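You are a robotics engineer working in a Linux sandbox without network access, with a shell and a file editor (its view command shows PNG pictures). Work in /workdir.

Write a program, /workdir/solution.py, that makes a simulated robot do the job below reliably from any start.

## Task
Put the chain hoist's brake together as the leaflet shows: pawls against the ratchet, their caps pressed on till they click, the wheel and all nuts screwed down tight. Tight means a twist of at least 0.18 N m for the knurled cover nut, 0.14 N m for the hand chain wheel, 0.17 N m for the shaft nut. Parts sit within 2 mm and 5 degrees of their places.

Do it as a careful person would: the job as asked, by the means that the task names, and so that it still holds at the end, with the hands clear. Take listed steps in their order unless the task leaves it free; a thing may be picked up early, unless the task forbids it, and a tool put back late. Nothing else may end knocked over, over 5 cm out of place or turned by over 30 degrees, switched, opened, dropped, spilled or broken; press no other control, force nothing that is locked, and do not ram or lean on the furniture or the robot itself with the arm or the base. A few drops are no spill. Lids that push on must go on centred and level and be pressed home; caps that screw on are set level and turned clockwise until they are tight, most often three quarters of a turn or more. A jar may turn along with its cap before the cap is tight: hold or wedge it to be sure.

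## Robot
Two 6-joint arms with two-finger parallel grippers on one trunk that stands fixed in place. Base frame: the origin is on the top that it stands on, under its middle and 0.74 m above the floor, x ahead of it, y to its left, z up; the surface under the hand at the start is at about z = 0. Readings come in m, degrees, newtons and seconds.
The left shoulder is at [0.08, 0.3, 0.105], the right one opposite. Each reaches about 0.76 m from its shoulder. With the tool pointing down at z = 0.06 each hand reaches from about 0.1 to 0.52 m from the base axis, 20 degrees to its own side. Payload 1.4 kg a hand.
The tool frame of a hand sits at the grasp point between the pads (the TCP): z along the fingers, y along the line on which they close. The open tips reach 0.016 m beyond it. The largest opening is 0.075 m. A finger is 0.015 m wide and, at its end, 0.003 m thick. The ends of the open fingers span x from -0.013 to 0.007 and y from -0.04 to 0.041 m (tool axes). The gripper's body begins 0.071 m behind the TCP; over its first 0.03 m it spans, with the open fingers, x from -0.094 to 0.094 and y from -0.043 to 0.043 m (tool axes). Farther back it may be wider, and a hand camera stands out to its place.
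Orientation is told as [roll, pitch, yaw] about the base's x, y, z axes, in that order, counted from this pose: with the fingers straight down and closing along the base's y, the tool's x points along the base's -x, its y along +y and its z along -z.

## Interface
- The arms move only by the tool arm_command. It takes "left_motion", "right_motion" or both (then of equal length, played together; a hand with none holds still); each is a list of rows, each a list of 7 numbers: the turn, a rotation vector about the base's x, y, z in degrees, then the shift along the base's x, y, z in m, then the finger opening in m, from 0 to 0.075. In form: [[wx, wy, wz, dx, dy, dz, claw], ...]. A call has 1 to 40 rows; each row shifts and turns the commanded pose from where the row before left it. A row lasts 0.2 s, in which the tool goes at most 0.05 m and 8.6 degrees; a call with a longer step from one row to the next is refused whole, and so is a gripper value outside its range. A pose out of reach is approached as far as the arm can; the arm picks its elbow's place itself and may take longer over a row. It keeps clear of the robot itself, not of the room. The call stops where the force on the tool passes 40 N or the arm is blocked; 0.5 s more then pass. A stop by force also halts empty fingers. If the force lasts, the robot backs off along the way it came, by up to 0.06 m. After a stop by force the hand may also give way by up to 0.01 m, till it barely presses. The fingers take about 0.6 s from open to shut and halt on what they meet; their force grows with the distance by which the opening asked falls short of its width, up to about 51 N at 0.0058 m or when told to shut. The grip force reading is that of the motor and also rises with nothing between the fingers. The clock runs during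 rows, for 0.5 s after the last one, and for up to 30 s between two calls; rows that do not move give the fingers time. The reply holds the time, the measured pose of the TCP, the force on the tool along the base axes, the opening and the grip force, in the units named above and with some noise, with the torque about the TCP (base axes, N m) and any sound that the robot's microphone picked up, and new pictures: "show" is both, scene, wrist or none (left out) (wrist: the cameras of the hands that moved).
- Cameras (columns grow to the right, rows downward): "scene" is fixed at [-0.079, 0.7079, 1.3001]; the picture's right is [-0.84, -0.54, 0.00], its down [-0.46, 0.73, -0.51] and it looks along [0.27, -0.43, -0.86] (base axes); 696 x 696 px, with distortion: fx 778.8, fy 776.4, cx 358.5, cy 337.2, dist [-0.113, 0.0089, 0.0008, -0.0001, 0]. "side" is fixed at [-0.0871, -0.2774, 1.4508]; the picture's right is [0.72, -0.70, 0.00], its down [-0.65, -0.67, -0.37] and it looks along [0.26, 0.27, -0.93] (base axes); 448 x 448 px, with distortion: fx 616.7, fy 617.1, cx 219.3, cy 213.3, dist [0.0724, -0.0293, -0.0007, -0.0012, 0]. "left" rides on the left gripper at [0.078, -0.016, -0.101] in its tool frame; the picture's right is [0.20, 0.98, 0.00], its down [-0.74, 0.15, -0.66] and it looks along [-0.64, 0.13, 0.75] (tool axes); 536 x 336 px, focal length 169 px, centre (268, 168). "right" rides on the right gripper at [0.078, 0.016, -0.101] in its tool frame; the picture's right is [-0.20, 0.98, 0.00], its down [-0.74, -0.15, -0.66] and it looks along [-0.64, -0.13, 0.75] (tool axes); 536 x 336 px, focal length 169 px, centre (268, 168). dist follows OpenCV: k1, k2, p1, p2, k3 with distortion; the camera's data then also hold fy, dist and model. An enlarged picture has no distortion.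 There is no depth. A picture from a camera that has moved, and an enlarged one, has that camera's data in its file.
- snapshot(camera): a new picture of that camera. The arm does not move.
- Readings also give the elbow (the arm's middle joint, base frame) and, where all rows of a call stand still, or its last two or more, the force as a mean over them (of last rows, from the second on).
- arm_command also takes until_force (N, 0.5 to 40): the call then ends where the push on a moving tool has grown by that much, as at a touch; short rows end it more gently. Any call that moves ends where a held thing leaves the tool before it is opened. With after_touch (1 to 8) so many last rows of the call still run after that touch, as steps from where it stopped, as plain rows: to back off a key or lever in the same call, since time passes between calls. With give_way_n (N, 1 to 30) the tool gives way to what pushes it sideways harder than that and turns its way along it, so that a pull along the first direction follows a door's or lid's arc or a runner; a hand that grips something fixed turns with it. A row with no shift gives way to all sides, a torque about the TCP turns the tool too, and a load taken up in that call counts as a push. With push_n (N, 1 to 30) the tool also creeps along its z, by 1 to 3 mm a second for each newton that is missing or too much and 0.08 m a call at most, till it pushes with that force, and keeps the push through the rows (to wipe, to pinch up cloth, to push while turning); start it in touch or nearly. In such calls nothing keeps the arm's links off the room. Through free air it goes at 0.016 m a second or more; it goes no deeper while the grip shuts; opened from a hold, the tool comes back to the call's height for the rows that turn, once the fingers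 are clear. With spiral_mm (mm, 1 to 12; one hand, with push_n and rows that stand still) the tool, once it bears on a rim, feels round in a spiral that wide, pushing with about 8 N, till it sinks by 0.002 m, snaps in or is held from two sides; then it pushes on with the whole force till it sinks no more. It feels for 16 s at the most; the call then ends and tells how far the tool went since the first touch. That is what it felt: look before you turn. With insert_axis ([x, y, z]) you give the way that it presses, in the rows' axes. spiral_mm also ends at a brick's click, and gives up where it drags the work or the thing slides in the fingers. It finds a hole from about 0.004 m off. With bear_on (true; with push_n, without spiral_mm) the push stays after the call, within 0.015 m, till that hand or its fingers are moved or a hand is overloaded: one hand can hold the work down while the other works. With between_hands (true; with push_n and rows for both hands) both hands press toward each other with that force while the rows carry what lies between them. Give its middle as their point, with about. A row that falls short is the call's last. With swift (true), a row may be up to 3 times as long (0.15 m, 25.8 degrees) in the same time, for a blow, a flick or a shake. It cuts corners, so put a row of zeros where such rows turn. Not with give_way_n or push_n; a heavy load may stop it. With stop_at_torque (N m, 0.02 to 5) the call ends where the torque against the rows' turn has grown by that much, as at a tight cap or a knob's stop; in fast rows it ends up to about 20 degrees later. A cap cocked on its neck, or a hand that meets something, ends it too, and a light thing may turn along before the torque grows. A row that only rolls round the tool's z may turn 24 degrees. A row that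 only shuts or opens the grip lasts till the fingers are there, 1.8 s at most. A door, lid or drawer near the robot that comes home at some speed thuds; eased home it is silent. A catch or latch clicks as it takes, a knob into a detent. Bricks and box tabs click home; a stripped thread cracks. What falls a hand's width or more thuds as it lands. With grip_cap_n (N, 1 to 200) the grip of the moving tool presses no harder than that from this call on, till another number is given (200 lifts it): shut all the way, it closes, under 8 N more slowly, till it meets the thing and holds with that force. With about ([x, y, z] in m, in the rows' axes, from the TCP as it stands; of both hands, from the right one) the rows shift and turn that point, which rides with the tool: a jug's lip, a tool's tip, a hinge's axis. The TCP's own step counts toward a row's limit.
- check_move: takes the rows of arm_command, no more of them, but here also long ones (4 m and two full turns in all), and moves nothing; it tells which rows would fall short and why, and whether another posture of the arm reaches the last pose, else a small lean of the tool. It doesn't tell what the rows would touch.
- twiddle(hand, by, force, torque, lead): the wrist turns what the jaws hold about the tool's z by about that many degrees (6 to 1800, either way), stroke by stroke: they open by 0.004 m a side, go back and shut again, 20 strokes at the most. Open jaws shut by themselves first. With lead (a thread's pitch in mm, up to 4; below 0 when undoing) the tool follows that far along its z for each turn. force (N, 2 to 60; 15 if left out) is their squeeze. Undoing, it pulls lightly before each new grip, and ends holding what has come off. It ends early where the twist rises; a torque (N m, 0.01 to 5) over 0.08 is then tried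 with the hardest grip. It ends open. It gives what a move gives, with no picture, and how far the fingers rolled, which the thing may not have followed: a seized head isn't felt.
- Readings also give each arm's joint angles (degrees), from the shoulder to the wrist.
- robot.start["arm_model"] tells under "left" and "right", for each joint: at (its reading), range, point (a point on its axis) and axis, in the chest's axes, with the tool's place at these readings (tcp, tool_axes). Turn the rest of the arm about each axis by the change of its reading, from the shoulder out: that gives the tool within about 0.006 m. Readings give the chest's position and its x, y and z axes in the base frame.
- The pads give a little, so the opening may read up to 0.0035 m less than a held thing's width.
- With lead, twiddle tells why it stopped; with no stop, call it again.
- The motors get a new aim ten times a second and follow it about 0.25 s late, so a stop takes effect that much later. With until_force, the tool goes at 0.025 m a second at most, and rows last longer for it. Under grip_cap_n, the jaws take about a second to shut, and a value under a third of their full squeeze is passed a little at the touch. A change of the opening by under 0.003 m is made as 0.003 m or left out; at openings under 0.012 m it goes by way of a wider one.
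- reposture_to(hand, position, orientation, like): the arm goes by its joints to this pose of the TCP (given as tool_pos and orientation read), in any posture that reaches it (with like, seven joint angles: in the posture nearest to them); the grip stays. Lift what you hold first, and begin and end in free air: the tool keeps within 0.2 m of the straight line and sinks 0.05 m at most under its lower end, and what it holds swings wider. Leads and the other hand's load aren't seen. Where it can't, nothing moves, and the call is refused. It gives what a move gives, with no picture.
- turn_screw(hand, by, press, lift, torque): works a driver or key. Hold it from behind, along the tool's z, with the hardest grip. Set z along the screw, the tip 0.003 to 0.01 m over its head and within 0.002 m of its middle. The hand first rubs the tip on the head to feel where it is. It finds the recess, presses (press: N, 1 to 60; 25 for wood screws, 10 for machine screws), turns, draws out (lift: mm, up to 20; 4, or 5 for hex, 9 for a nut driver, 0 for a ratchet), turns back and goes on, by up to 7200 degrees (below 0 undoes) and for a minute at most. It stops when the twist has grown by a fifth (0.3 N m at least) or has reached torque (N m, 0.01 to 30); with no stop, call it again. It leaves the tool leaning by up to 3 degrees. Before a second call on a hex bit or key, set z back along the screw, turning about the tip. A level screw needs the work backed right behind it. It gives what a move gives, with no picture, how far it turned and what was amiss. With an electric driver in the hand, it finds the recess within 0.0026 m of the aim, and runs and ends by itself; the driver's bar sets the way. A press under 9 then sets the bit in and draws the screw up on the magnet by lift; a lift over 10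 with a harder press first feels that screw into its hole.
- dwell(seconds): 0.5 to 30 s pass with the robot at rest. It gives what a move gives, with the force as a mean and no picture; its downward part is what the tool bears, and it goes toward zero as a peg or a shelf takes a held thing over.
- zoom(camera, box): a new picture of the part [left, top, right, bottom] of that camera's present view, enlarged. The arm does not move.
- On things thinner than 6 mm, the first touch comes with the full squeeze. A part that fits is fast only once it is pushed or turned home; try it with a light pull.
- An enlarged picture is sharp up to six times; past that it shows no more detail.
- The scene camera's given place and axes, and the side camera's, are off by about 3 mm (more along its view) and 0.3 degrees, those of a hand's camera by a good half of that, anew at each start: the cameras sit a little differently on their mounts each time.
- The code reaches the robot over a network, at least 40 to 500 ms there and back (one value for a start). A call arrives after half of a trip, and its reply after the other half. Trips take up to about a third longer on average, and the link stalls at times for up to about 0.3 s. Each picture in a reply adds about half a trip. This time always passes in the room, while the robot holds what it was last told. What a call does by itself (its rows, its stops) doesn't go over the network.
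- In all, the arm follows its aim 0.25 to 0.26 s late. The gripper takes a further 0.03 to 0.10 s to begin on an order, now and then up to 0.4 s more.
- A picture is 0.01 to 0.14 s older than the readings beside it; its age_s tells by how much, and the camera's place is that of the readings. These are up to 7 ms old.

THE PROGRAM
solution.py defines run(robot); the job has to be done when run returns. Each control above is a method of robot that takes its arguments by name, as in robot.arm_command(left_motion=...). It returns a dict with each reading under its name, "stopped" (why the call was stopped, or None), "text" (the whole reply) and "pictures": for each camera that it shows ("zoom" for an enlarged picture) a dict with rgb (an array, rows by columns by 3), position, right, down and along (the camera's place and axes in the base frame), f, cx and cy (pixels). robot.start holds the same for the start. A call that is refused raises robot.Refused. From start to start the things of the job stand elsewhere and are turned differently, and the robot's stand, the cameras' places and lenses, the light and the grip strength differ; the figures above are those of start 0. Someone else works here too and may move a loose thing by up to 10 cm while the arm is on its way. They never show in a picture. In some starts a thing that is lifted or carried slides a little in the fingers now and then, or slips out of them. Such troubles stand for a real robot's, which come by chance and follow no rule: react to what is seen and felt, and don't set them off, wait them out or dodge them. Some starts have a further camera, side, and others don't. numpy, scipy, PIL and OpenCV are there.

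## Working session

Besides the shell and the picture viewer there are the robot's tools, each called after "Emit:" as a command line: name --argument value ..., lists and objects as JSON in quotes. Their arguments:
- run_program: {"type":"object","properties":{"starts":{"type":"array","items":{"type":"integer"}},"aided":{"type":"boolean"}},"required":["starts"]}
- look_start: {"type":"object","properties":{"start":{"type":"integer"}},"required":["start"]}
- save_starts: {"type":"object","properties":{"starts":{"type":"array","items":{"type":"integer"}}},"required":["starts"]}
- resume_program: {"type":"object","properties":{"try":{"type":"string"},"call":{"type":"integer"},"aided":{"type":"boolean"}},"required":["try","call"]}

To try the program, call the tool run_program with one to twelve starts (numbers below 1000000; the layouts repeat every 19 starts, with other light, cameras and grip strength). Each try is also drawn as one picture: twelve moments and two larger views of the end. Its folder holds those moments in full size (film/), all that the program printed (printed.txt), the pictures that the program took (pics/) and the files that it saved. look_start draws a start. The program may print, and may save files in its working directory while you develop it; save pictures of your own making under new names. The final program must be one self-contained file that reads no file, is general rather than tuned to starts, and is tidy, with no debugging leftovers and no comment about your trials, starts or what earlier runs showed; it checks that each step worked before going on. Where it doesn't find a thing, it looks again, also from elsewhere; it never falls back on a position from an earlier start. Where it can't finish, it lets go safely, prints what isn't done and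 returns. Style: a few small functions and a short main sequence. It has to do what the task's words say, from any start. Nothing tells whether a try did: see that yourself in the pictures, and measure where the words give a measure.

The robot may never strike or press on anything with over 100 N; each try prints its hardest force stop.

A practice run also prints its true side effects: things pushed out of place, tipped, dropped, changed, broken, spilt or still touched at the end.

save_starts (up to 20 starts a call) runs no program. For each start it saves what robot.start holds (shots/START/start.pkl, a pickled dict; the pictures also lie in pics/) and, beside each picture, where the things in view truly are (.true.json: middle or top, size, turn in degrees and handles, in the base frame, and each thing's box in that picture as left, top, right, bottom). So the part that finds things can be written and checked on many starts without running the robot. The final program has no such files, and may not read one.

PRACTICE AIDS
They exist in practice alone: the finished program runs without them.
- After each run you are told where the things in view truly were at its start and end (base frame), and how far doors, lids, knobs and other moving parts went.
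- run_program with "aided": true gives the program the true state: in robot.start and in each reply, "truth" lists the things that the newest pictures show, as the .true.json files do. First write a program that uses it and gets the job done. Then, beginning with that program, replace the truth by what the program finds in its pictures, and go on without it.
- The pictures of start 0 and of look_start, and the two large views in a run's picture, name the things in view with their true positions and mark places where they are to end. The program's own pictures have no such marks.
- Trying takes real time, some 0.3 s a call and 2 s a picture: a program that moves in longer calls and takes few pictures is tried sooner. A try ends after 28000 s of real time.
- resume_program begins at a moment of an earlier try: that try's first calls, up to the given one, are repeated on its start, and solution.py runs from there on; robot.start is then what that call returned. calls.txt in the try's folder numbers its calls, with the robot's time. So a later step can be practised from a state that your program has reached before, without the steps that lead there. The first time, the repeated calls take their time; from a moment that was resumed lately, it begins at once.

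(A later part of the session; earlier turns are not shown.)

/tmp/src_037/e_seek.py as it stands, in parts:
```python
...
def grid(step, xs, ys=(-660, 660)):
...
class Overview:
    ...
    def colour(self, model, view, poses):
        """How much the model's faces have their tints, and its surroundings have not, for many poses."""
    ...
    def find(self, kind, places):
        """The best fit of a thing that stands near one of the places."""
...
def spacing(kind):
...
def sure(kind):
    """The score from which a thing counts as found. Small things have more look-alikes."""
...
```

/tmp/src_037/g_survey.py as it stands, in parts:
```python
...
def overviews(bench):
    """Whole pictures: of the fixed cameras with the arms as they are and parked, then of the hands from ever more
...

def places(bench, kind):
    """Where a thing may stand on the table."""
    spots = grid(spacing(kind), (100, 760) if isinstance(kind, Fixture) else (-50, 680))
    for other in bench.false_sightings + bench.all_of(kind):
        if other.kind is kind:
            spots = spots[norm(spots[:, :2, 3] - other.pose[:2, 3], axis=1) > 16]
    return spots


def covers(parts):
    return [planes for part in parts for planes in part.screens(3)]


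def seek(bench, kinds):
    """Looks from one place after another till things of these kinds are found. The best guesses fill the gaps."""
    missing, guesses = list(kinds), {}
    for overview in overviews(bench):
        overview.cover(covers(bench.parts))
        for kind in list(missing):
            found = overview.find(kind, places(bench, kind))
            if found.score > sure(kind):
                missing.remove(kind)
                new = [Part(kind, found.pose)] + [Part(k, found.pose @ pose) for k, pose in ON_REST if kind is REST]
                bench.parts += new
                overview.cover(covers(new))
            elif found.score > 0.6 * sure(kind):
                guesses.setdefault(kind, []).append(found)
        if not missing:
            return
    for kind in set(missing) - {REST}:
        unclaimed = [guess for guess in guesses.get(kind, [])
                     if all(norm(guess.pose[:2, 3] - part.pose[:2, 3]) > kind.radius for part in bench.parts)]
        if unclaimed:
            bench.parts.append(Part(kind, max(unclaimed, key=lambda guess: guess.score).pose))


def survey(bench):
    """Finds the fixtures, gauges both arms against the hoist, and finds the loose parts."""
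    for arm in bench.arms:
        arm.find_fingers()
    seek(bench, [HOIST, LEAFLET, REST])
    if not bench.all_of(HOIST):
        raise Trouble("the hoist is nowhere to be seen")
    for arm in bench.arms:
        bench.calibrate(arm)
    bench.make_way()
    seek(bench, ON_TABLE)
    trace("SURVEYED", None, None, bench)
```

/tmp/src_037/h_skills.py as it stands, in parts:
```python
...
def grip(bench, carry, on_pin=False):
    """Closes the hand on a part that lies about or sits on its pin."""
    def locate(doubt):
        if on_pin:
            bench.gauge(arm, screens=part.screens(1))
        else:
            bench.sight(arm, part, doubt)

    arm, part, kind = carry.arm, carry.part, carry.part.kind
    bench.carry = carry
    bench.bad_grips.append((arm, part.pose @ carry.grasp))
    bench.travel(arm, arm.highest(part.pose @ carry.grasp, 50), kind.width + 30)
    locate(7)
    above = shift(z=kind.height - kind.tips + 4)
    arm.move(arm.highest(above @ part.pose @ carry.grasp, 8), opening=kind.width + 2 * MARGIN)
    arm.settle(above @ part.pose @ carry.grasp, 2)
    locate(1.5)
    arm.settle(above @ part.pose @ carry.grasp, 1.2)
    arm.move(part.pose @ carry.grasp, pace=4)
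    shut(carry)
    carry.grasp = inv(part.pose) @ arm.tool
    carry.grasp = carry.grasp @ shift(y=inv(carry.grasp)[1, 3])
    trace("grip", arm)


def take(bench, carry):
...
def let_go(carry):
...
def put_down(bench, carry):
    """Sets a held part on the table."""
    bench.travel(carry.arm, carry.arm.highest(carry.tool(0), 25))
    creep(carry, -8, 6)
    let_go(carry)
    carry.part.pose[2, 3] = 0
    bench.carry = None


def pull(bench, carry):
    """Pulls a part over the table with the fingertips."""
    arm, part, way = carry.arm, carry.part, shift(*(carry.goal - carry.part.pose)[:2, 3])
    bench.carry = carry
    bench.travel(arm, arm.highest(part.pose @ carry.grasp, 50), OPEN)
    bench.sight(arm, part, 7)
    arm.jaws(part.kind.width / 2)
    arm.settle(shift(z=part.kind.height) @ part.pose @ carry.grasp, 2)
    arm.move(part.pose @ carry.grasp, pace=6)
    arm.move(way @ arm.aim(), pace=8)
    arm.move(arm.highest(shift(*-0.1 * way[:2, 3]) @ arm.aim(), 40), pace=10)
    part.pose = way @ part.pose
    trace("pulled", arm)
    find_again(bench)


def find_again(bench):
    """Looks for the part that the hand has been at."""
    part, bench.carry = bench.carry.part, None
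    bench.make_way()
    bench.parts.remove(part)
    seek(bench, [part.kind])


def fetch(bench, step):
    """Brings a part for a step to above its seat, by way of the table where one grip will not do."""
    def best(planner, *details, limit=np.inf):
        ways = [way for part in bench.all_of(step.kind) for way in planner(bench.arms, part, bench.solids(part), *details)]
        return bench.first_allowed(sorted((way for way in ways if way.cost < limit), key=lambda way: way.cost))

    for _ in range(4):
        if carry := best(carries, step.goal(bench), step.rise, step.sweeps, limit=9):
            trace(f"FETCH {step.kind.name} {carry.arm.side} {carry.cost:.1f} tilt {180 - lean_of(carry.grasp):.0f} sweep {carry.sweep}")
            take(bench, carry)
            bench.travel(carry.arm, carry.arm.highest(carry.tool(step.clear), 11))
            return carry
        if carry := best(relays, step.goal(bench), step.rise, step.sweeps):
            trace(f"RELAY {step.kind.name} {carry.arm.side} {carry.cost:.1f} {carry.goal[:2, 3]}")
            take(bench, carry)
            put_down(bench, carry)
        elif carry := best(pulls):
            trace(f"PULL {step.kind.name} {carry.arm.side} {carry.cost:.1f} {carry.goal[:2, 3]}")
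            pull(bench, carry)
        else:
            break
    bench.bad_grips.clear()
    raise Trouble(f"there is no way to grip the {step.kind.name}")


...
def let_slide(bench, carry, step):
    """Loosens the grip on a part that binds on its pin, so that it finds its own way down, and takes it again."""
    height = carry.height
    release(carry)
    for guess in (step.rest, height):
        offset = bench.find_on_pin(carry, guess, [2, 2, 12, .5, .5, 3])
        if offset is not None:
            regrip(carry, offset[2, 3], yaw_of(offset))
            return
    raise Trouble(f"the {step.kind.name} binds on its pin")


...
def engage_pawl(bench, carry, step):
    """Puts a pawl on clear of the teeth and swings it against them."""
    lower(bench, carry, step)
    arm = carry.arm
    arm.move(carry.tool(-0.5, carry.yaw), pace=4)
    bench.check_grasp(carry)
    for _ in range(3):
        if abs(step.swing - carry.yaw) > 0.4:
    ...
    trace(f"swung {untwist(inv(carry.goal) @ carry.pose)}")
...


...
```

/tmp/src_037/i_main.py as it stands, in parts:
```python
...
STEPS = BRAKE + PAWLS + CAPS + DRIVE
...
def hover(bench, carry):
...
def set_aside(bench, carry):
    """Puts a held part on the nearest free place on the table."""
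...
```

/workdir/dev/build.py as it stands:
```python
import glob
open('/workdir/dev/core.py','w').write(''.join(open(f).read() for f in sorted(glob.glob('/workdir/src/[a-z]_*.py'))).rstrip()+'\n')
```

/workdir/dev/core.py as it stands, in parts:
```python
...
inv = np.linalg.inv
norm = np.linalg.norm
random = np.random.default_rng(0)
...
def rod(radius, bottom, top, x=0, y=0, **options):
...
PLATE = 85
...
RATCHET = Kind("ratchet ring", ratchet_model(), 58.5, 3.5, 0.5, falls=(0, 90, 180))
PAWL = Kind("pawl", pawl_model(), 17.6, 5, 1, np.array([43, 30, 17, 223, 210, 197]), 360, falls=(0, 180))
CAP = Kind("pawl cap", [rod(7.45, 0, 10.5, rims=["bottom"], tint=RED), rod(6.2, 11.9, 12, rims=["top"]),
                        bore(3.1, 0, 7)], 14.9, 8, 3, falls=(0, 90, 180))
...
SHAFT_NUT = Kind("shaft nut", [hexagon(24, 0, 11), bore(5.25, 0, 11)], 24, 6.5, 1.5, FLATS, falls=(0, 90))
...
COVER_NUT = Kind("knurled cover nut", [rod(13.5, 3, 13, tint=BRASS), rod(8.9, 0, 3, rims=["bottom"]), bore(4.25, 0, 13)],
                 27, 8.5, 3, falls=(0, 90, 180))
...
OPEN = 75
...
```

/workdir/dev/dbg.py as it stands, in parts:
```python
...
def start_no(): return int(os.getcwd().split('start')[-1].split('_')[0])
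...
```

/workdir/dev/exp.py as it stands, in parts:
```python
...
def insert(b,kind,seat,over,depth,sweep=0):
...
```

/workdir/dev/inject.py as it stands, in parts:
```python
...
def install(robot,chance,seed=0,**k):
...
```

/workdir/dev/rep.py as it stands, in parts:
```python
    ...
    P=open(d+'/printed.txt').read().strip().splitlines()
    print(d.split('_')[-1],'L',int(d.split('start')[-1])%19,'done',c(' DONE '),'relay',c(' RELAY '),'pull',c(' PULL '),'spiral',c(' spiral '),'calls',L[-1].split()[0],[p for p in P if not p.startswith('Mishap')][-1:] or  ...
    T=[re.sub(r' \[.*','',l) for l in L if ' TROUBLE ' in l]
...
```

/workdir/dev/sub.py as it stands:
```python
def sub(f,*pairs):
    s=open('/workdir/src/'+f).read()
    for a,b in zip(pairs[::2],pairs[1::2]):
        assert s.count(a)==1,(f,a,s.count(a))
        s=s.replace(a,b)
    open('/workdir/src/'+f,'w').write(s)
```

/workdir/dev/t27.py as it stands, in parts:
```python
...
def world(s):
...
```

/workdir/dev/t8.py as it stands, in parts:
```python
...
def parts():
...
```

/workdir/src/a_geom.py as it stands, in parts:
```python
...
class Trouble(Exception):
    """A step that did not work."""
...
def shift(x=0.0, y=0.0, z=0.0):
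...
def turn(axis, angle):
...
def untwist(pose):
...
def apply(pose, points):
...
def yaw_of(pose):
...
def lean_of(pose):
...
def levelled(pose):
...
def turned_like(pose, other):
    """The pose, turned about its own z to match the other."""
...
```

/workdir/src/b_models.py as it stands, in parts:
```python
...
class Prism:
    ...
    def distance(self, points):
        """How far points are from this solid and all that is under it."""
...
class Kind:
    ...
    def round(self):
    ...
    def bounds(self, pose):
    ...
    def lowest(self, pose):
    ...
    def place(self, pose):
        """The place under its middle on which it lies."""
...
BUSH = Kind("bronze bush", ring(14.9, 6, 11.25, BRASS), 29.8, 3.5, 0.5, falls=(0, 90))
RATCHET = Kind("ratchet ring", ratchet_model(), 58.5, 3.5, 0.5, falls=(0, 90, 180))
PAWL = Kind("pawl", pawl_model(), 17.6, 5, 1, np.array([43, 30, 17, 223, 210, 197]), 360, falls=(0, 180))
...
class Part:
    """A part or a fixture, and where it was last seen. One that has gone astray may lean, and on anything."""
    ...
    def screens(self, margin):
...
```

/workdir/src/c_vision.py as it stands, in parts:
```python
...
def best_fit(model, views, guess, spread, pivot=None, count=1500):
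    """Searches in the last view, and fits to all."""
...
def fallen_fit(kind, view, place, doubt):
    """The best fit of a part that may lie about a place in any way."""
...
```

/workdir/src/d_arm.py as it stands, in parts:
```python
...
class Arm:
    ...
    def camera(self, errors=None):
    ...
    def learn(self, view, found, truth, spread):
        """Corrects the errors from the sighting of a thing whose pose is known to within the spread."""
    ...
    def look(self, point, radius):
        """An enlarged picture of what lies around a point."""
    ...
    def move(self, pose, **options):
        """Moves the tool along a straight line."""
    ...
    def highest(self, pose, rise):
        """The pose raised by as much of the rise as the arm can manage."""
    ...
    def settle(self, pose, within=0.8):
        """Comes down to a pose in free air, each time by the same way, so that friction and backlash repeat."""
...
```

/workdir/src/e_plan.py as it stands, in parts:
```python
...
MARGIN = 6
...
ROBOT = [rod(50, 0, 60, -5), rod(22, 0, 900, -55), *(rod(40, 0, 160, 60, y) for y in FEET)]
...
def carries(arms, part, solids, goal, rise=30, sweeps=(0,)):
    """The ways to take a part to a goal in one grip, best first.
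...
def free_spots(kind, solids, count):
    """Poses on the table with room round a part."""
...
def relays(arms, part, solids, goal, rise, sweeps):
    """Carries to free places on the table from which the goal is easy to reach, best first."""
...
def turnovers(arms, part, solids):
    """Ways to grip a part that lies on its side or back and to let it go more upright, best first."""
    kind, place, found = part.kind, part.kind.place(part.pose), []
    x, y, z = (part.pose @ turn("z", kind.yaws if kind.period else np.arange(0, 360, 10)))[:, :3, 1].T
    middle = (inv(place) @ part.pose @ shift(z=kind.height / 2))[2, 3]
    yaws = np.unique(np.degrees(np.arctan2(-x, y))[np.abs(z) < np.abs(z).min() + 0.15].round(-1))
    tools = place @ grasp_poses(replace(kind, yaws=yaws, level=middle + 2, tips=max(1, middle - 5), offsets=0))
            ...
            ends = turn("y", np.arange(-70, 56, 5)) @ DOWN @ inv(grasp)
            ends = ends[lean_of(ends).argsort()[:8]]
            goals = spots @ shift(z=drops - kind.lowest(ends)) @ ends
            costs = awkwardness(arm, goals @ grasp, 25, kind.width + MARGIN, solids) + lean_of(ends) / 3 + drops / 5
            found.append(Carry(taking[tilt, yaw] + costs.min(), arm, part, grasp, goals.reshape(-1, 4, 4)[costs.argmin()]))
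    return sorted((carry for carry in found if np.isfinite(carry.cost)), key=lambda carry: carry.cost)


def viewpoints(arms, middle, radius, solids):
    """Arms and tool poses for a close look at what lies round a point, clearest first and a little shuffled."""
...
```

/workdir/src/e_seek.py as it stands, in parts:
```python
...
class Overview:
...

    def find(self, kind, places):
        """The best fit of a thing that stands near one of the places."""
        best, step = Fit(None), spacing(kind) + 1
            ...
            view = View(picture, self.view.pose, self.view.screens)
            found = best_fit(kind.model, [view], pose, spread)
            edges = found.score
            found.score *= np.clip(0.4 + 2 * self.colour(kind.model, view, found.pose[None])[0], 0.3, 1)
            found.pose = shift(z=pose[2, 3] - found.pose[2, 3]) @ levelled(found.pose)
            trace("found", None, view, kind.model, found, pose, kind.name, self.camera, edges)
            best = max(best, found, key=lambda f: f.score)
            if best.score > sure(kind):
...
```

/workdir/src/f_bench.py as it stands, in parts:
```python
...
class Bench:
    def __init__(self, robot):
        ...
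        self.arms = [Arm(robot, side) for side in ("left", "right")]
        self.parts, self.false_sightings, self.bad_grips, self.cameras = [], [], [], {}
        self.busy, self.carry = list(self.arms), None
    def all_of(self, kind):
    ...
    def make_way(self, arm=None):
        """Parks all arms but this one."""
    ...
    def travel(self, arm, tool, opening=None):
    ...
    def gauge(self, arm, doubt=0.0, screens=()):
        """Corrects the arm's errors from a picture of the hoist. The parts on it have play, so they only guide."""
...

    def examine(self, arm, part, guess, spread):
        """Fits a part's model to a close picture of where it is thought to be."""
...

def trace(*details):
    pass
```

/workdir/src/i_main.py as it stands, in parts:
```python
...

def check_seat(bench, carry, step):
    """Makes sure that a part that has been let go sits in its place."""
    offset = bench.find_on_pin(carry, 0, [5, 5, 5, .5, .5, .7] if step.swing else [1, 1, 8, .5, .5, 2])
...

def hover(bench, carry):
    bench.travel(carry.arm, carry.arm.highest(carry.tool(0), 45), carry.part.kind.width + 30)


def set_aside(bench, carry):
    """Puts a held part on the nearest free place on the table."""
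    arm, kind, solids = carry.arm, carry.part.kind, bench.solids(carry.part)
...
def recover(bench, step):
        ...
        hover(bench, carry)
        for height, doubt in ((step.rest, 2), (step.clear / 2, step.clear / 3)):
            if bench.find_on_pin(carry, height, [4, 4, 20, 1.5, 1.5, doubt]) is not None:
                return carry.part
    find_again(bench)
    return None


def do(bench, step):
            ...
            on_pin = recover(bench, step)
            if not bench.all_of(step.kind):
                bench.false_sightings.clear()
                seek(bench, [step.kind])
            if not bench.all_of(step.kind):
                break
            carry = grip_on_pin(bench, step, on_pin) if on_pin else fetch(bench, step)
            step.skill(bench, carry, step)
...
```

```bash
cd /workdir; cat > /tmp/e.py <<'E'
import sys;sys.path.insert(0,'/workdir/dev')
from sub import sub
s=open('src/f_bench.py').read()
a=s.index('    def examine(');b=s.index('def trace(')
s=s[:a]+'''    def approach(self, part, pose):
        """Takes a hand to where its camera has a free view of a part in a pose, and gives its arm."""
        middle = apply(pose, np.array([0, 0, part.kind.height / 2]))
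        solids = [*self.solids(part), rod(part.kind.radius, 0, middle[2], *middle[:2])]
        for arm, tool in viewpoints(self.arms, middle, min(part.kind.radius, 30), solids)[:1]:
            self.travel(arm, tool, OPEN)
            return arm
        raise Trouble(f"the {part.kind.name} is out of reach")

    def close_view(self, arm, part, guess, doubt):
        view = arm.look(apply(guess, np.array([0, 0, part.kind.height / 2])), 0.8 * part.kind.radius + 6 + 2.2 * doubt)
        view.screens += [s.planes + [0, 0, 0, 0.3] for s in self.solids(part) if s.top > part.kind.lowest(guess) + 1]
        return view

    def examine(self, arm, part, guess, spread):
        """Fits a part's model to a close picture of where it is thought to be."""
        view = self.close_view(arm, part, guess, max(spread[3:]))
        found = best_fit(part.kind.model, [view], guess, spread)
        trace("held" if arm.opening == 0 else "sight", arm, view, part.kind.model, found, guess)
        return view, found

    def inspect(self, part):
        """Tells from near whether a part that has gone astray is where it seemed to be, and finds how it lies."""
        kind, arm = part.kind, self.approach(part, part.pose)
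        for doubt in (10, 3):
            view = self.close_view(arm, part, part.pose, doubt + 2)
            found = fallen_fit(kind, view, kind.place(part.pose), doubt)
            trace("inspect", arm, view, kind.model, found, part.pose, float(lean_of(found.pose)))
            if found.score < 0.3:
                return False
            part.pose = shift(z=max(0, -kind.lowest(found.pose))) @ found.pose
        return found.score > 0.45

    def sight(self, arm, part, doubt):
        """Finds a lying part near where it is thought to be. From one on a known level, the hand learns its height."""
        lean = 3 if part.astray else 0.5
        view, found = self.examine(arm, part, part.pose, [lean, lean, 1 + doubt, doubt, doubt, min(doubt, 2)])
        if found.score < 0.4:
            raise Trouble(f"the {part.kind.name} is not where it was")
        pose = found.pose
        if not part.astray:
            arm.learn(view, found, shift(z=part.pose[2, 3] - pose[2, 3]) @ levelled(pose), [.5, .5, 1e3, 1e3, 1e3, .3])
            pose, eye = arm.camera() @ inv(view.pose) @ pose, arm.camera()[:3, 3]
            pose = shift(*(part.pose[2, 3] - pose[2, 3]) / (pose[2, 3] - eye[2]) * (pose[:3, 3] - eye)) @ levelled(pose)
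        part.pose = turned_like(pose, part.pose) if part.kind.round else pose

    def measure_grasp(self, carry):
        """Measures how the part lies in the hand, and tells whether it was seen there."""
        for spread in ([3, 3, 5, 2, 2, 2], [12, 12, 12, 4, 4, 4]):
            found = self.examine(carry.arm, carry.part, carry.pose, spread)[1]
            if found.score > 0.4:
                pose = turned_like(found.pose, carry.pose) if carry.part.kind.round else found.pose
                carry.grasp = inv(pose) @ carry.arm.tool
                return True
        return False

    def check_grasp(self, carry):
        if not (carry.held and self.measure_grasp(carry)):
            raise Trouble(f"the {carry.part.kind.name} is not well in the hand")

    def find_on_pin(self, arm, carry, height, spread):
        """Looks for a part that has been let go over its seat. Gives its pose counted from there, or None."""
        part, goal = carry.part, carry.goal
        part.pose = turned_like(goal @ shift(z=height), part.pose)
        self.gauge(arm, screens=part.screens(1))
        found = self.examine(arm, part, part.pose, spread)[1]
        offset = inv(goal) @ found.pose
        trace(f"SEAT {found.score:.2f} {untwist(offset)}")
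        if found.score < 0.4 or offset[2, 3] < -1.8 or norm(offset[:2, 3]) > 6:
            return None
        part.pose = goal @ shift(z=max(0, offset[2, 3])) @ turn("z", yaw_of(offset))
        return offset


'''+s[b:]
open('src/f_bench.py','w').write(s)

sub('e_seek.py','''    def find(self, kind, places):
        """The best fit of a thing that stands near one of the places."""''','''    def find(self, kind, places, fallen=False):
        """The best fit of a thing that stands, or has fallen, near one of the places."""''',
'''            found = best_fit(kind.model, [view], pose, spread)
            edges = found.score
            found.score *= np.clip(0.4 + 2 * self.colour(kind.model, view, found.pose[None])[0], 0.3, 1)
            found.pose = shift(z=pose[2, 3] - found.pose[2, 3]) @ levelled(found.pose)
            trace("found", None, view, kind.model, found, pose, kind.name, self.camera, edges)
''','''            found = fallen_fit(kind, view, pose, step) if fallen else best_fit(kind.model, [view], pose, spread)
            edges = found.score
            trace("found", None, view, kind.model, found, pose, kind.name, self.camera, edges)
            if lean_of(found.pose) < 45:
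                pose = shift(z=pose[2, 3] - found.pose[2, 3]) @ levelled(found.pose)
            found.score *= np.clip(0.4 + 2 * self.colour(kind.model, view, pose[None])[0], 0.3, 1)
            found.pose = found.pose if fallen else pose
''')

s=open('src/g_survey.py').read()
a=s.index('def places(');b=s.index('def covers(')
s=s[:a]+'''def places(kind, taken):
    """Where a thing may stand on the table, if not at the places that are taken."""
    spots = grid(spacing(kind), (100, 760) if isinstance(kind, Fixture) else (-50, 680))
    for other in taken:
        spots = spots[norm(spots[:, :2, 3] - other.pose[:2, 3], axis=1) > (16 if other.kind is kind else 8)]
    return spots


'''+s[b:]
s=s.replace('places(bench, kind))','places(kind, bench.all_of(kind)))')
s=s.replace('''def survey(bench):''','''def find_again(bench, part):
    """Looks for a part that has gone astray, ever farther from where it was, and also on top of other things."""
    kind, last = part.kind, part.pose[:2, 3]
    bench.carry, mistaken = None, []
    bench.make_way()
    bench.parts.remove(part)
    for reach, overview in zip(itertools.count(120, 60), overviews(bench)):
        spots = places(kind, mistaken + [other for other in bench.parts if isinstance(other.kind, Kind)])
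        spots = spots[norm(spots[:, :2, 3] - last, axis=1) < reach]
        for solid in bench.solids()[len(ROBOT):]:
            if solid.radius > 20 and solid.top < PLATE + 25:
                spots[solid.distance(spots[:, :3, 3]) < 0, 2, 3] = solid.top
        found = overview.find(kind, spots, fallen=True)
        if found.score > 0.6 * sure(kind):
            part = Part(kind, found.pose, astray=True)
            bench.parts.append(part)
            if bench.inspect(part):
                return
            mistaken.append(bench.parts.pop())
    raise Trouble(f"the {kind.name} is nowhere to be seen")


def survey(bench):''')
open('src/g_survey.py','w').write(s)

s=open('src/h_skills.py').read()
a=s.index('def find_again(');b=s.index('def fetch(')
s=s[:a]+'''def turn_over(bench, carry):
    """Lets a part that has fallen over go more upright than it lay."""
    take(bench, carry)
    bench.travel(carry.arm, carry.arm.highest(carry.tool(0), 25))
    carry.arm.settle(carry.tool(0), 1.5)
    let_go(carry)
    find_again(bench, carry.part)


'''+s[b:]
open('src/h_skills.py','w').write(s)
sub('h_skills.py','    find_again(bench)\n','    find_again(bench, part)\n',
'''        elif carry := best(pulls):''','''        elif carry := best(turnovers):
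            trace(f"TURNOVER {step.kind.name} {carry.arm.side} {carry.cost:.1f} {lean_of(carry.part.pose):.0f} to {lean_of(carry.goal):.0f} {carry.goal[:3, 3]}")
            turn_over(bench, carry)
        elif carry := best(pulls):''',
'    above = shift(z=kind.height - kind.tips + 4)\n','    above = shift(z=np.ptp(kind.bounds(part.pose)[:, 2]) - kind.tips + 4)\n',
'    carry.part.pose[2, 3] = 0\n','    carry.part.pose[2, 3], carry.part.astray = 0, False\n',
'bench.find_on_pin(carry, guess,','bench.find_on_pin(carry.arm, carry, guess,',
'''    arm.move(carry.tool(-0.5, carry.yaw), pace=4)
    bench.check_grasp(carry)''','''    arm.move(carry.tool(-0.5, carry.yaw), pace=4)
    bench.measure_grasp(carry)''',
'    for _ in range(4):\n        if carry := best(carries','    for _ in range(6):\n        if carry := best(carries')
sub('e_plan.py','''    kind, place, found = part.kind, part.kind.place(part.pose), []
''','''    kind, place, found = part.kind, part.kind.place(part.pose), []
    if lean_of(part.pose) < 45:
        return found
''')
sub('f_bench.py','self.parts, self.false_sightings, self.bad_grips, self.cameras = [], [], [], {}','self.parts, self.bad_grips, self.cameras = [], [], {}')
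s=open('src/i_main.py').read()
a=s.index('def check_seat(');b=s.index('def set_aside(')
s=s[:a]+'''def sits_right(bench, arm, carry, step):
    offset = bench.find_on_pin(arm, carry, 0, [5, 5, 5, .5, .5, .7] if step.swing else [1, 1, 8, .5, .5, 2])
    return offset is not None and offset[2, 3] < 1.9 and (not step.swing or abs(yaw_of(offset) - step.swing + 0.3) < 2.5)


def check_seat(bench, carry, step, arm=None):
    """Makes sure that a part that has been let go sits in its place, if need be by a look from elsewhere."""
    part = carry.part
    if not (arm and sits_right(bench, arm, carry, step) or sits_right(bench, bench.approach(part, carry.goal), carry, step)):
        raise Trouble(f"the {step.kind.name} does not sit right")
    part.pose = turned_like(carry.goal, part.pose)
    part.fitted, bench.carry = True, None
    trace("DONE", None, None, bench, step)


'''+s[b:]
open('src/i_main.py','w').write(s)
sub('i_main.py','''        hover(bench, carry)
        for height, doubt in ((step.rest, 2), (step.clear / 2, step.clear / 3)):
            if bench.find_on_pin(carry, height, [4, 4, 20, 1.5, 1.5, doubt]) is not None:
                return carry.part
    find_again(bench)
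''','''        for height, doubt in ((step.rest, 2), (step.clear / 2, step.clear / 3)):
            arm = bench.approach(carry.part, carry.goal @ shift(z=height))
            if bench.find_on_pin(arm, carry, height, [4, 4, 20, 1.5, 1.5, doubt]) is not None:
                return carry.part
    find_again(bench, carry.part)
''',
'''            if not bench.all_of(step.kind):
                bench.false_sightings.clear()
                seek(bench, [step.kind])
            if not bench.all_of(step.kind):
                break
''','''            if not bench.all_of(step.kind):
                bench.parts.append(Part(step.kind, bench.hoist))
                find_again(bench, bench.parts[-1])
''','check_seat(bench, carry, step)\n            return carry','check_seat(bench, carry, step, carry.arm)\n            return carry',
'''        hover(bench, carry)
        check_seat''','''        check_seat''')
E
python3 /tmp/e.py; python3 dev/build.py;  cat > solution.py <<'E'
import sys; sys.path.insert(0,'/workdir/dev')
import dbg, core, inject
def run(robot):
    core.run(inject.install(robot,0.45,dbg.start_no()))
E
cd dev; cat > t32.py <<'E'
from t27 import *
b=world(0);rg=np.random.default_rng(0)
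for kind,fall in ((CAP,90),(CAP,180),(COVER_NUT,90),(COVER_NUT,180),(PAWL,180),(RATCHET,180),(SHAFT_NUT,90)):
  st=[s for s in STEPS if s.kind is kind][0];out=[]
  for k in range(5):
    spot=free_spots(kind,b.solids(),1)[0];S=[s for s in kind.stances if abs(lean_of(s)-fall)<1];p=Part(kind,spot@S[0],astray=True);t=time.time()
    w=carries(b.arms,p,b.solids(),st.goal(b),st.rise,st.sweeps);o=f'C{w[0].cost:.0f}' if w else ''
    w=relays(b.arms,p,b.solids(),st.goal(b),st.rise,st.sweeps);o+=f'R{w[0].cost:.0f}' if w else ''
    w=turnovers(b.arms,p,b.solids());o+=f'T{w[0].cost:.0f}/{lean_of(w[0].goal):.0f}/d{kind.lowest(w[0].goal):.0f}' if w else '-'
    out.append(o)
  print(kind.name,fall,out,round(time.time()-t,1))
t=time.time();v=viewpoints(b.arms,np.array([407,50,100.]),10,b.solids());print(len(v),time.time()-t,v[0][1].round(1))
E
OMP_NUM_THREADS=1 python3 t32.py
```

```text
pawl cap 90 ['T17/35/d1', 'T11/25/d1', 'T10/15/d10', 'T6/10/d1', 'T8/5/d10'] 6.9
pawl cap 180 ['T36/100/d1', 'T36/100/d1', 'T35/100/d1', 'T35/100/d1', 'T36/100/d1'] 6.1
knurled cover nut 90 ['T5/11/d1', 'T11/25/d1', 'T7/10/d1', 'T6/10/d1', 'T5/10/d1'] 4.9
knurled cover nut 180 ['T34/95/d1', 'T34/95/d1', 'T34/95/d1', 'T34/95/d1', 'T34/95/d1'] 4.1
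pawl 180 ['T35/95/d1', 'T35/90/d1', 'T31/85/d1', 'T35/90/d1', 'T33/90/d1'] 2.4
ratchet ring 180 ['T32/90/d1', 'T33/90/d1', 'T32/90/d1', 'T32/90/d1', 'T32/90/d1'] 4.8
shaft nut 90 ['T7/6/d10', 'T7/5/d10', 'T5/10/d1', 'T6/11/d1', 'T11/15/d1'] 5.1
28 0.0397953987121582 [[ -0.6   0.6   0.4 407. ]
 [  0.5   0.8  -0.4  50. ]
 [ -0.6   0.   -0.8 155. ]
 [  0.    0.    0.    1. ]]
```

```bash
cd /workdir; cat > /tmp/e.py <<'E'
import sys;sys.path.insert(0,'/workdir/dev')
from sub import sub
sub('b_models.py','58.5, 3.5, 0.5, falls=(0, 90, 180))','58.5, 3.5, 0.5, falls=(0, 180))')
sub('e_plan.py','''            ends = ends[lean_of(ends).argsort()[:8]]
''','''            ends = ends[lean_of(ends).argsort()[:8]]
            falls_back = lean_of(ends) > (105 if 90 in kind.falls else 82)
''','''+ lean_of(ends) / 3 + drops / 5
''','''
            costs += lean_of(ends) / 3 + 15 * falls_back + drops / 5
''','kind.width + MARGIN, solids) \n','kind.width + MARGIN, solids)\n')
E
python3 /tmp/e.py; python3 dev/build.py; cd dev; OMP_NUM_THREADS=1 python3 t32.py | head -7; sed -i "s/'pull',c(' PULL ')/'pull',c(' PULL '),'turn',c(' TURNOVER '),'inj',c(' INJECTED ')/" rep.py
```

```text
pawl cap 90 ['T17/35/d1', 'T11/25/d1', 'T10/15/d10', 'T6/10/d1', 'T8/5/d10'] 4.1
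pawl cap 180 ['T36/100/d1', 'T36/100/d1', 'T35/100/d1', 'T35/100/d1', 'T36/100/d1'] 3.4
knurled cover nut 90 ['T5/11/d1', 'T11/25/d1', 'T7/10/d1', 'T6/10/d1', 'T5/10/d1'] 3.3
knurled cover nut 180 ['T34/95/d1', 'T34/95/d1', 'T34/95/d1', 'T34/95/d1', 'T34/95/d1'] 3.0
pawl 180 ['T50/95/d1', 'T37/80/d20', 'T31/80/d10', 'T50/90/d1', 'T36/80/d20'] 1.4
ratchet ring 180 ['T33/80/d20', 'T33/80/d20', 'T33/80/d20', 'T33/80/d20', 'T33/80/d20'] 3.2
shaft nut 90 ['T7/6/d10', 'T7/5/d10', 'T5/10/d1', 'T6/11/d1', 'T11/15/d1'] 3.3
```

Emit:
run_program --starts '[1,8,13,10]' --aided true

```text
start 1: the program ran to its end; ended at 446 s after 359 calls; force stops 0; side effects: none; picture: runs/039_start1/film.png
truly, at the start (base frame, m): brake hub middle [0.187, 0.467, 0.03], turned -81.0 degrees; friction disc middle [0.276, 0.485, 0.023], turned -81.0 degrees; friction disc middle [0.29, 0.4, 0.023], turned -81.0 degrees; bronze bush middle [0.201, 0.389, 0.024], turned -81.0 degrees; ratchet ring middle [0.305, 0.313, 0.024], turned -81.0 degrees; check washer middle [0.213, 0.315, 0.023], turned -81.0 degrees; pawl middle [0.215, 0.072, 0.004], turned -118.0 degrees; pawl middle [0.21, -0.046, 0.004], turned -68.0 degrees; wheel guard middle [0.57, -0.104, 0.009], turned -80.0 degrees; pawl cap middle [0.165, -0.077, 0.006], turned 2.0 degrees; knurled cover nut middle [0.276, -0.206, 0.007], turned 167.0 degrees; pawl cap middle [0.195, -0.188, 0.006], turned 109.0 degrees; knurled cover nut middle [0.366, -0.233, 0.007], turned -144.0 degrees; hand chain wheel middle [0.347, -0.082, 0.02], turned -99.0 degrees; shaft nut middle [0.23, 0.197, 0.006], turned -146.0 degrees; brake parts rest middle [0.246, 0.391, 0.011], turned -81.0 degrees
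truly, at the end (base frame, m): brake hub middle [0.36, 0.15, 0.094], turned 166.0 degrees; friction disc middle [0.361, 0.15, 0.093], turned -160.0 degrees; friction disc middle [0.29, 0.4, 0.023], turned -81.0 degrees; bronze bush middle [0.161, 0.583, 0.003], turned 13.0 degrees; ratchet ring middle [0.305, 0.313, 0.024], turned -81.0 degrees; check washer middle [0.213, 0.315, 0.023], turned -81.0 degrees; pawl middle [0.215, 0.072, 0.004], turned -118.0 degrees; pawl middle [0.21, -0.046, 0.004], turned -68.0 degrees; wheel guard middle [0.57, -0.104, 0.009], turned -80.0 degrees; pawl cap middle [0.165, -0.077, 0.006], turned 2.0 degrees; knurled cover nut middle [0.276, -0.206, 0.007], turned 167.0 degrees; pawl cap middle [0.195, -0.188, 0.006], turned 109.0 degrees; knurled cover nut middle [0.366, -0.233, 0.007], turned -144.0 degrees; hand chain wheel middle [0.347, -0.082, 0.02], turned -99.0 degrees; shaft nut middle [0.23, 0.197, 0.006], turned -146.0 degrees; chalk flask middle [0.1, -0.88, 0.051], turned -90.0 degrees
Mishap: the left arm was stopped on its way: the held thing left the tool (injected).
Mishap: the left arm was stopped on its way: the held thing left the tool (injected).
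Mishap: the bronze bush is not well in the hand.
Mishap: the left arm was stopped on its way: the held thing left the tool (injected).
Mishap: the bronze bush is not between the fingers.
Mishap: the bronze bush is not between the fingers.
Mishap: the bronze bush is not where it was.
Mishap: the bronze bush is not where it was.
Stopped: the bronze bush could not be fitted. Not done: bronze bush, ratchet ring, friction disc, pawl, pawl, pawl cap, pawl cap, hand chain wheel, check washer, shaft nut, wheel guard, knurled cover nut, knurled cover nut.

start 8: the program ran to its end; ended at 976 s after 703 calls; force stops 0; side effects: none; picture: runs/039_start8/film.png
truly, at the start (base frame, m): brake hub middle [0.248, 0.286, 0.03], turned -73.0 degrees; friction disc middle [0.333, 0.316, 0.023], turned -73.0 degrees; friction disc middle [0.359, 0.234, 0.023], turned -73.0 degrees; bronze bush middle [0.272, 0.21, 0.024], turned -73.0 degrees; ratchet ring middle [0.386, 0.149, 0.024], turned -73.0 degrees; check washer middle [0.295, 0.138, 0.023], turned -73.0 degrees; pawl middle [0.282, -0.266, 0.004], turned -79.0 degrees; pawl middle [0.212, -0.298, 0.004], turned -122.0 degrees; wheel guard middle [0.512, -0.542, 0.009], turned -49.0 degrees; pawl cap middle [0.198, -0.378, 0.006], turned 35.0 degrees; knurled cover nut middle [0.314, -0.35, 0.007], turned 78.0 degrees; pawl cap middle [0.236, -0.422, 0.006], turned -2.0 degrees; knurled cover nut middle [0.244, -0.516, 0.007], turned -9.0 degrees; hand chain wheel middle [0.429, -0.266, 0.02], turned 155.0 degrees; shaft nut middle [0.173, -0.204, 0.006], turned 132.0 degrees; brake parts rest middle [0.317, 0.218, 0.011], turned -73.0 degrees
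truly, at the end (base frame, m): brake hub middle [0.36, -0.1, 0.094], turned -77.0 degrees; friction disc middle [0.36, -0.1, 0.102], turned -95.0 degrees; friction disc middle [0.361, -0.099, 0.093], turned 85.0 degrees; bronze bush middle [0.36, -0.099, 0.097], turned -114.0 degrees; ratchet ring middle [0.361, -0.099, 0.097], turned -136.0 degrees; check washer middle [0.312, 0.148, 0.014], turned -87.0 degrees; pawl middle [0.398, -0.093, 0.097], turned 92.0 degrees; pawl middle [0.233, -0.26, 0.004], turned -117.0 degrees; wheel guard middle [0.512, -0.542, 0.009], turned -49.0 degrees; pawl cap middle [0.198, -0.378, 0.006], turned 35.0 degrees; knurled cover nut middle [0.314, -0.35, 0.007], turned 78.0 degrees; pawl cap middle [0.236, -0.422, 0.006], turned -2.0 degrees; knurled cover nut middle [0.244, -0.516, 0.007], turned -9.0 degrees; hand chain wheel middle [0.429, -0.266, 0.02], turned 155.0 degrees; shaft nut middle [0.173, -0.204, 0.006], turned 132.0 degrees
Mishap: the left arm was stopped on its way: the held thing left the tool (injected).
Mishap: the right arm was stopped on its way: the held thing left the tool (injected).
Mishap: the left arm was stopped on its way: the held thing left the tool (injected).
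Mishap: the left arm was stopped on its way: the held thing left the tool (injected).
Mishap: the left arm cannot reach there.
Mishap: the left arm is kept from its way.
Mishap: the left arm cannot reach there.
Mishap: the right arm was stopped on its way: the held thing left the tool (injected).
Mishap: the right arm was stopped on its way: the held thing left the tool (injected).
Mishap: the right arm was stopped on its way: the held thing left the tool (injected).
Mishap: the left arm is kept from its way.
Mishap: the friction disc is not where it was.
Mishap: the right arm was stopped on its way: the held thing left the tool (injected).
Mishap: there is no way to grip the pawl.
Mishap: there is no way to grip the pawl.
Mishap: there is no way to grip the pawl.
Mishap: there is no way to grip the pawl.
Mishap: there is no way to grip the pawl.
Mishap: there is no way to grip the pawl.
Mishap: there is no way to grip the pawl.
Stopped: the pawl could not be fitted. Not done: pawl, pawl cap, pawl cap, hand chain wheel, check washer, shaft nut, wheel guard, knurled cover nut, knurled cover nut.

start 13: the program ran to its end; ended at 338 s after 264 calls; force stops 0; side effects: none; picture: runs/039_start13/film.png
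truly, at the start (base frame, m): brake hub middle [0.223, 0.337, 0.03], turned -68.0 degrees; friction disc middle [0.306, 0.373, 0.023], turned -68.0 degrees; friction disc middle [0.338, 0.293, 0.023], turned -68.0 degrees; bronze bush middle [0.253, 0.262, 0.024], turned -68.0 degrees; ratchet ring middle [0.371, 0.21, 0.024], turned -68.0 degrees; check washer middle [0.281, 0.193, 0.023], turned -68.0 degrees; pawl middle [0.18, -0.086, 0.004], turned -80.0 degrees; pawl middle [0.086, -0.156, 0.004], turned -61.0 degrees; wheel guard middle [0.458, -0.176, 0.009], turned 100.0 degrees; pawl cap middle [0.18, -0.141, 0.006], turned 50.0 degrees; knurled cover nut middle [0.252, -0.269, 0.007], turned -146.0 degrees; pawl cap middle [0.195, -0.416, 0.006], turned -77.0 degrees; knurled cover nut middle [0.321, -0.311, 0.007], turned 102.0 degrees; hand chain wheel middle [0.305, -0.178, 0.02], turned -94.0 degrees; shaft nut middle [0.123, -0.024, 0.006], turned -83.0 degrees; brake parts rest middle [0.297, 0.274, 0.011], turned -68.0 degrees
truly, at the end (base frame, m): brake hub middle [0.31, 0.0, 0.094], turned -94.0 degrees; friction disc middle [0.306, 0.373, 0.023], turned -68.0 degrees; friction disc middle [0.311, -0.001, 0.093], turned -93.0 degrees; bronze bush middle [0.255, 0.261, 0.024], turned -68.0 degrees; ratchet ring middle [0.371, 0.21, 0.024], turned -68.0 degrees; check washer middle [0.281, 0.193, 0.023], turned -68.0 degrees; pawl middle [0.18, -0.086, 0.004], turned -80.0 degrees; pawl middle [0.086, -0.156, 0.004], turned -61.0 degrees; wheel guard middle [0.458, -0.176, 0.009], turned 100.0 degrees; pawl cap middle [0.18, -0.141, 0.006], turned 50.0 degrees; knurled cover nut middle [0.252, -0.269, 0.007], turned -146.0 degrees; pawl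 cap middle [0.195, -0.416, 0.006], turned -77.0 degrees; knurled cover nut middle [0.321, -0.311, 0.007], turned 102.0 degrees; hand chain wheel middle [0.305, -0.178, 0.02], turned -94.0 degrees; shaft nut middle [0.123, -0.024, 0.006], turned -83.0 degrees; chalk flask middle [0.05, -1.03, 0.051], turned -90.0 degrees
Mishap: the friction disc is not well in the hand.
Mishap: the left arm was stopped on its way: the held thing left the tool (injected).
Mishap: the bronze bush is not where it was.
Mishap: the bronze bush is not where it was.
Mishap: there is no way to grip the bronze bush.
Mishap: the bronze bush is not where it was.
Mishap: the bronze bush is not where it was.
Mishap: the bronze bush is not between the fingers.
Mishap: the bronze bush is not where it was.
Stopped: the bronze bush could not be fitted. Not done: bronze bush, ratchet ring, friction disc, pawl, pawl, pawl cap, pawl cap, hand chain wheel, check washer, shaft nut, wheel guard, knurled cover nut, knurled cover nut.

start 10: the program ran to its end; ended at 837 s after 618 calls; force stops 0; side effects: none; picture: runs/039_start10/film.png
truly, at the start (base frame, m): brake hub middle [0.45, 0.483, 0.03], turned -126.0 degrees; friction disc middle [0.525, 0.433, 0.023], turned -126.0 degrees; friction disc middle [0.474, 0.363, 0.023], turned -126.0 degrees; bronze bush middle [0.403, 0.419, 0.024], turned -126.0 degrees; ratchet ring middle [0.422, 0.291, 0.024], turned -126.0 degrees; check washer middle [0.359, 0.358, 0.023], turned -126.0 degrees; pawl middle [0.182, 0.178, 0.004], turned -102.0 degrees; pawl middle [0.241, 0.008, 0.004], turned -149.0 degrees; wheel guard middle [0.241, -0.272, 0.009], turned -44.0 degrees; pawl cap middle [0.16, -0.023, 0.006], turned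 -137.0 degrees; knurled cover nut middle [0.125, -0.054, 0.007], turned -151.0 degrees; pawl cap middle [0.065, -0.106, 0.006], turned -124.0 degrees; knurled cover nut middle [0.139, -0.157, 0.007], turned 143.0 degrees; hand chain wheel middle [0.27, -0.098, 0.02], turned -138.0 degrees; shaft nut middle [0.239, 0.223, 0.006], turned 158.0 degrees; brake parts rest middle [0.437, 0.388, 0.011], turned -126.0 degrees
truly, at the end (base frame, m): brake hub middle [0.361, 0.134, 0.094], turned 175.0 degrees; friction disc middle [0.361, 0.134, 0.093], turned -170.0 degrees; friction disc middle [0.361, 0.134, 0.102], turned -20.0 degrees; bronze bush middle [0.361, 0.133, 0.097], turned -80.0 degrees; ratchet ring middle [0.361, 0.133, 0.097], turned -114.0 degrees; check washer middle [0.359, 0.358, 0.023], turned -126.0 degrees; pawl middle [0.282, 0.037, 0.004], turned 138.0 degrees; pawl middle [0.403, 0.037, 0.004], turned 113.0 degrees; wheel guard middle [0.241, -0.272, 0.009], turned -44.0 degrees; pawl cap middle [0.16, -0.023, 0.006], turned -137.0 degrees; knurled cover nut middle [0.125, -0.054, 0.007], turned -151.0 degrees; pawl cap middle [0.065, -0.106, 0.006], turned -124.0 degrees; knurled cover nut middle [0.139, -0.157, 0.007], turned 143.0 degrees; hand chain wheel middle [0.27, -0.098, 0.02], turned -138.0 degrees; shaft nut middle [0.239, 0.223, 0.006], turned 158.0 degrees; tool holder leaflet middle [-0.255, -0.65, 0.133], turned -135.0 degrees
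Mishap: the left arm was stopped on its way: the held thing left the tool (injected).
Mishap: the left arm was stopped on its way: the held thing left the tool (injected).
Mishap: the left arm was stopped on its way: the held thing left the tool (injected).
Mishap: the left arm was stopped on its way: the held thing left the tool (injected).
Mishap: the left arm was stopped on its way: the held thing left the tool (injected).
Mishap: the pawl is not between the fingers.
Mishap: the left arm was stopped on its way: the held thing left the tool (injected).
Mishap: the left arm was stopped on its way: the held thing left the tool (injected).
Mishap: the pawl is not between the fingers.
Mishap: the pawl is not between the fingers.
Mishap: the left arm was stopped on its way: the held thing left the tool (injected).
Mishap: the pawl is not where it was.
Mishap: there is no way to grip the pawl.
Stopped: the pawl could not be fitted. Not done: pawl, pawl, pawl cap, pawl cap, hand chain wheel, check washer, shaft nut, wheel guard, knurled cover nut, knurled cover nut.
```

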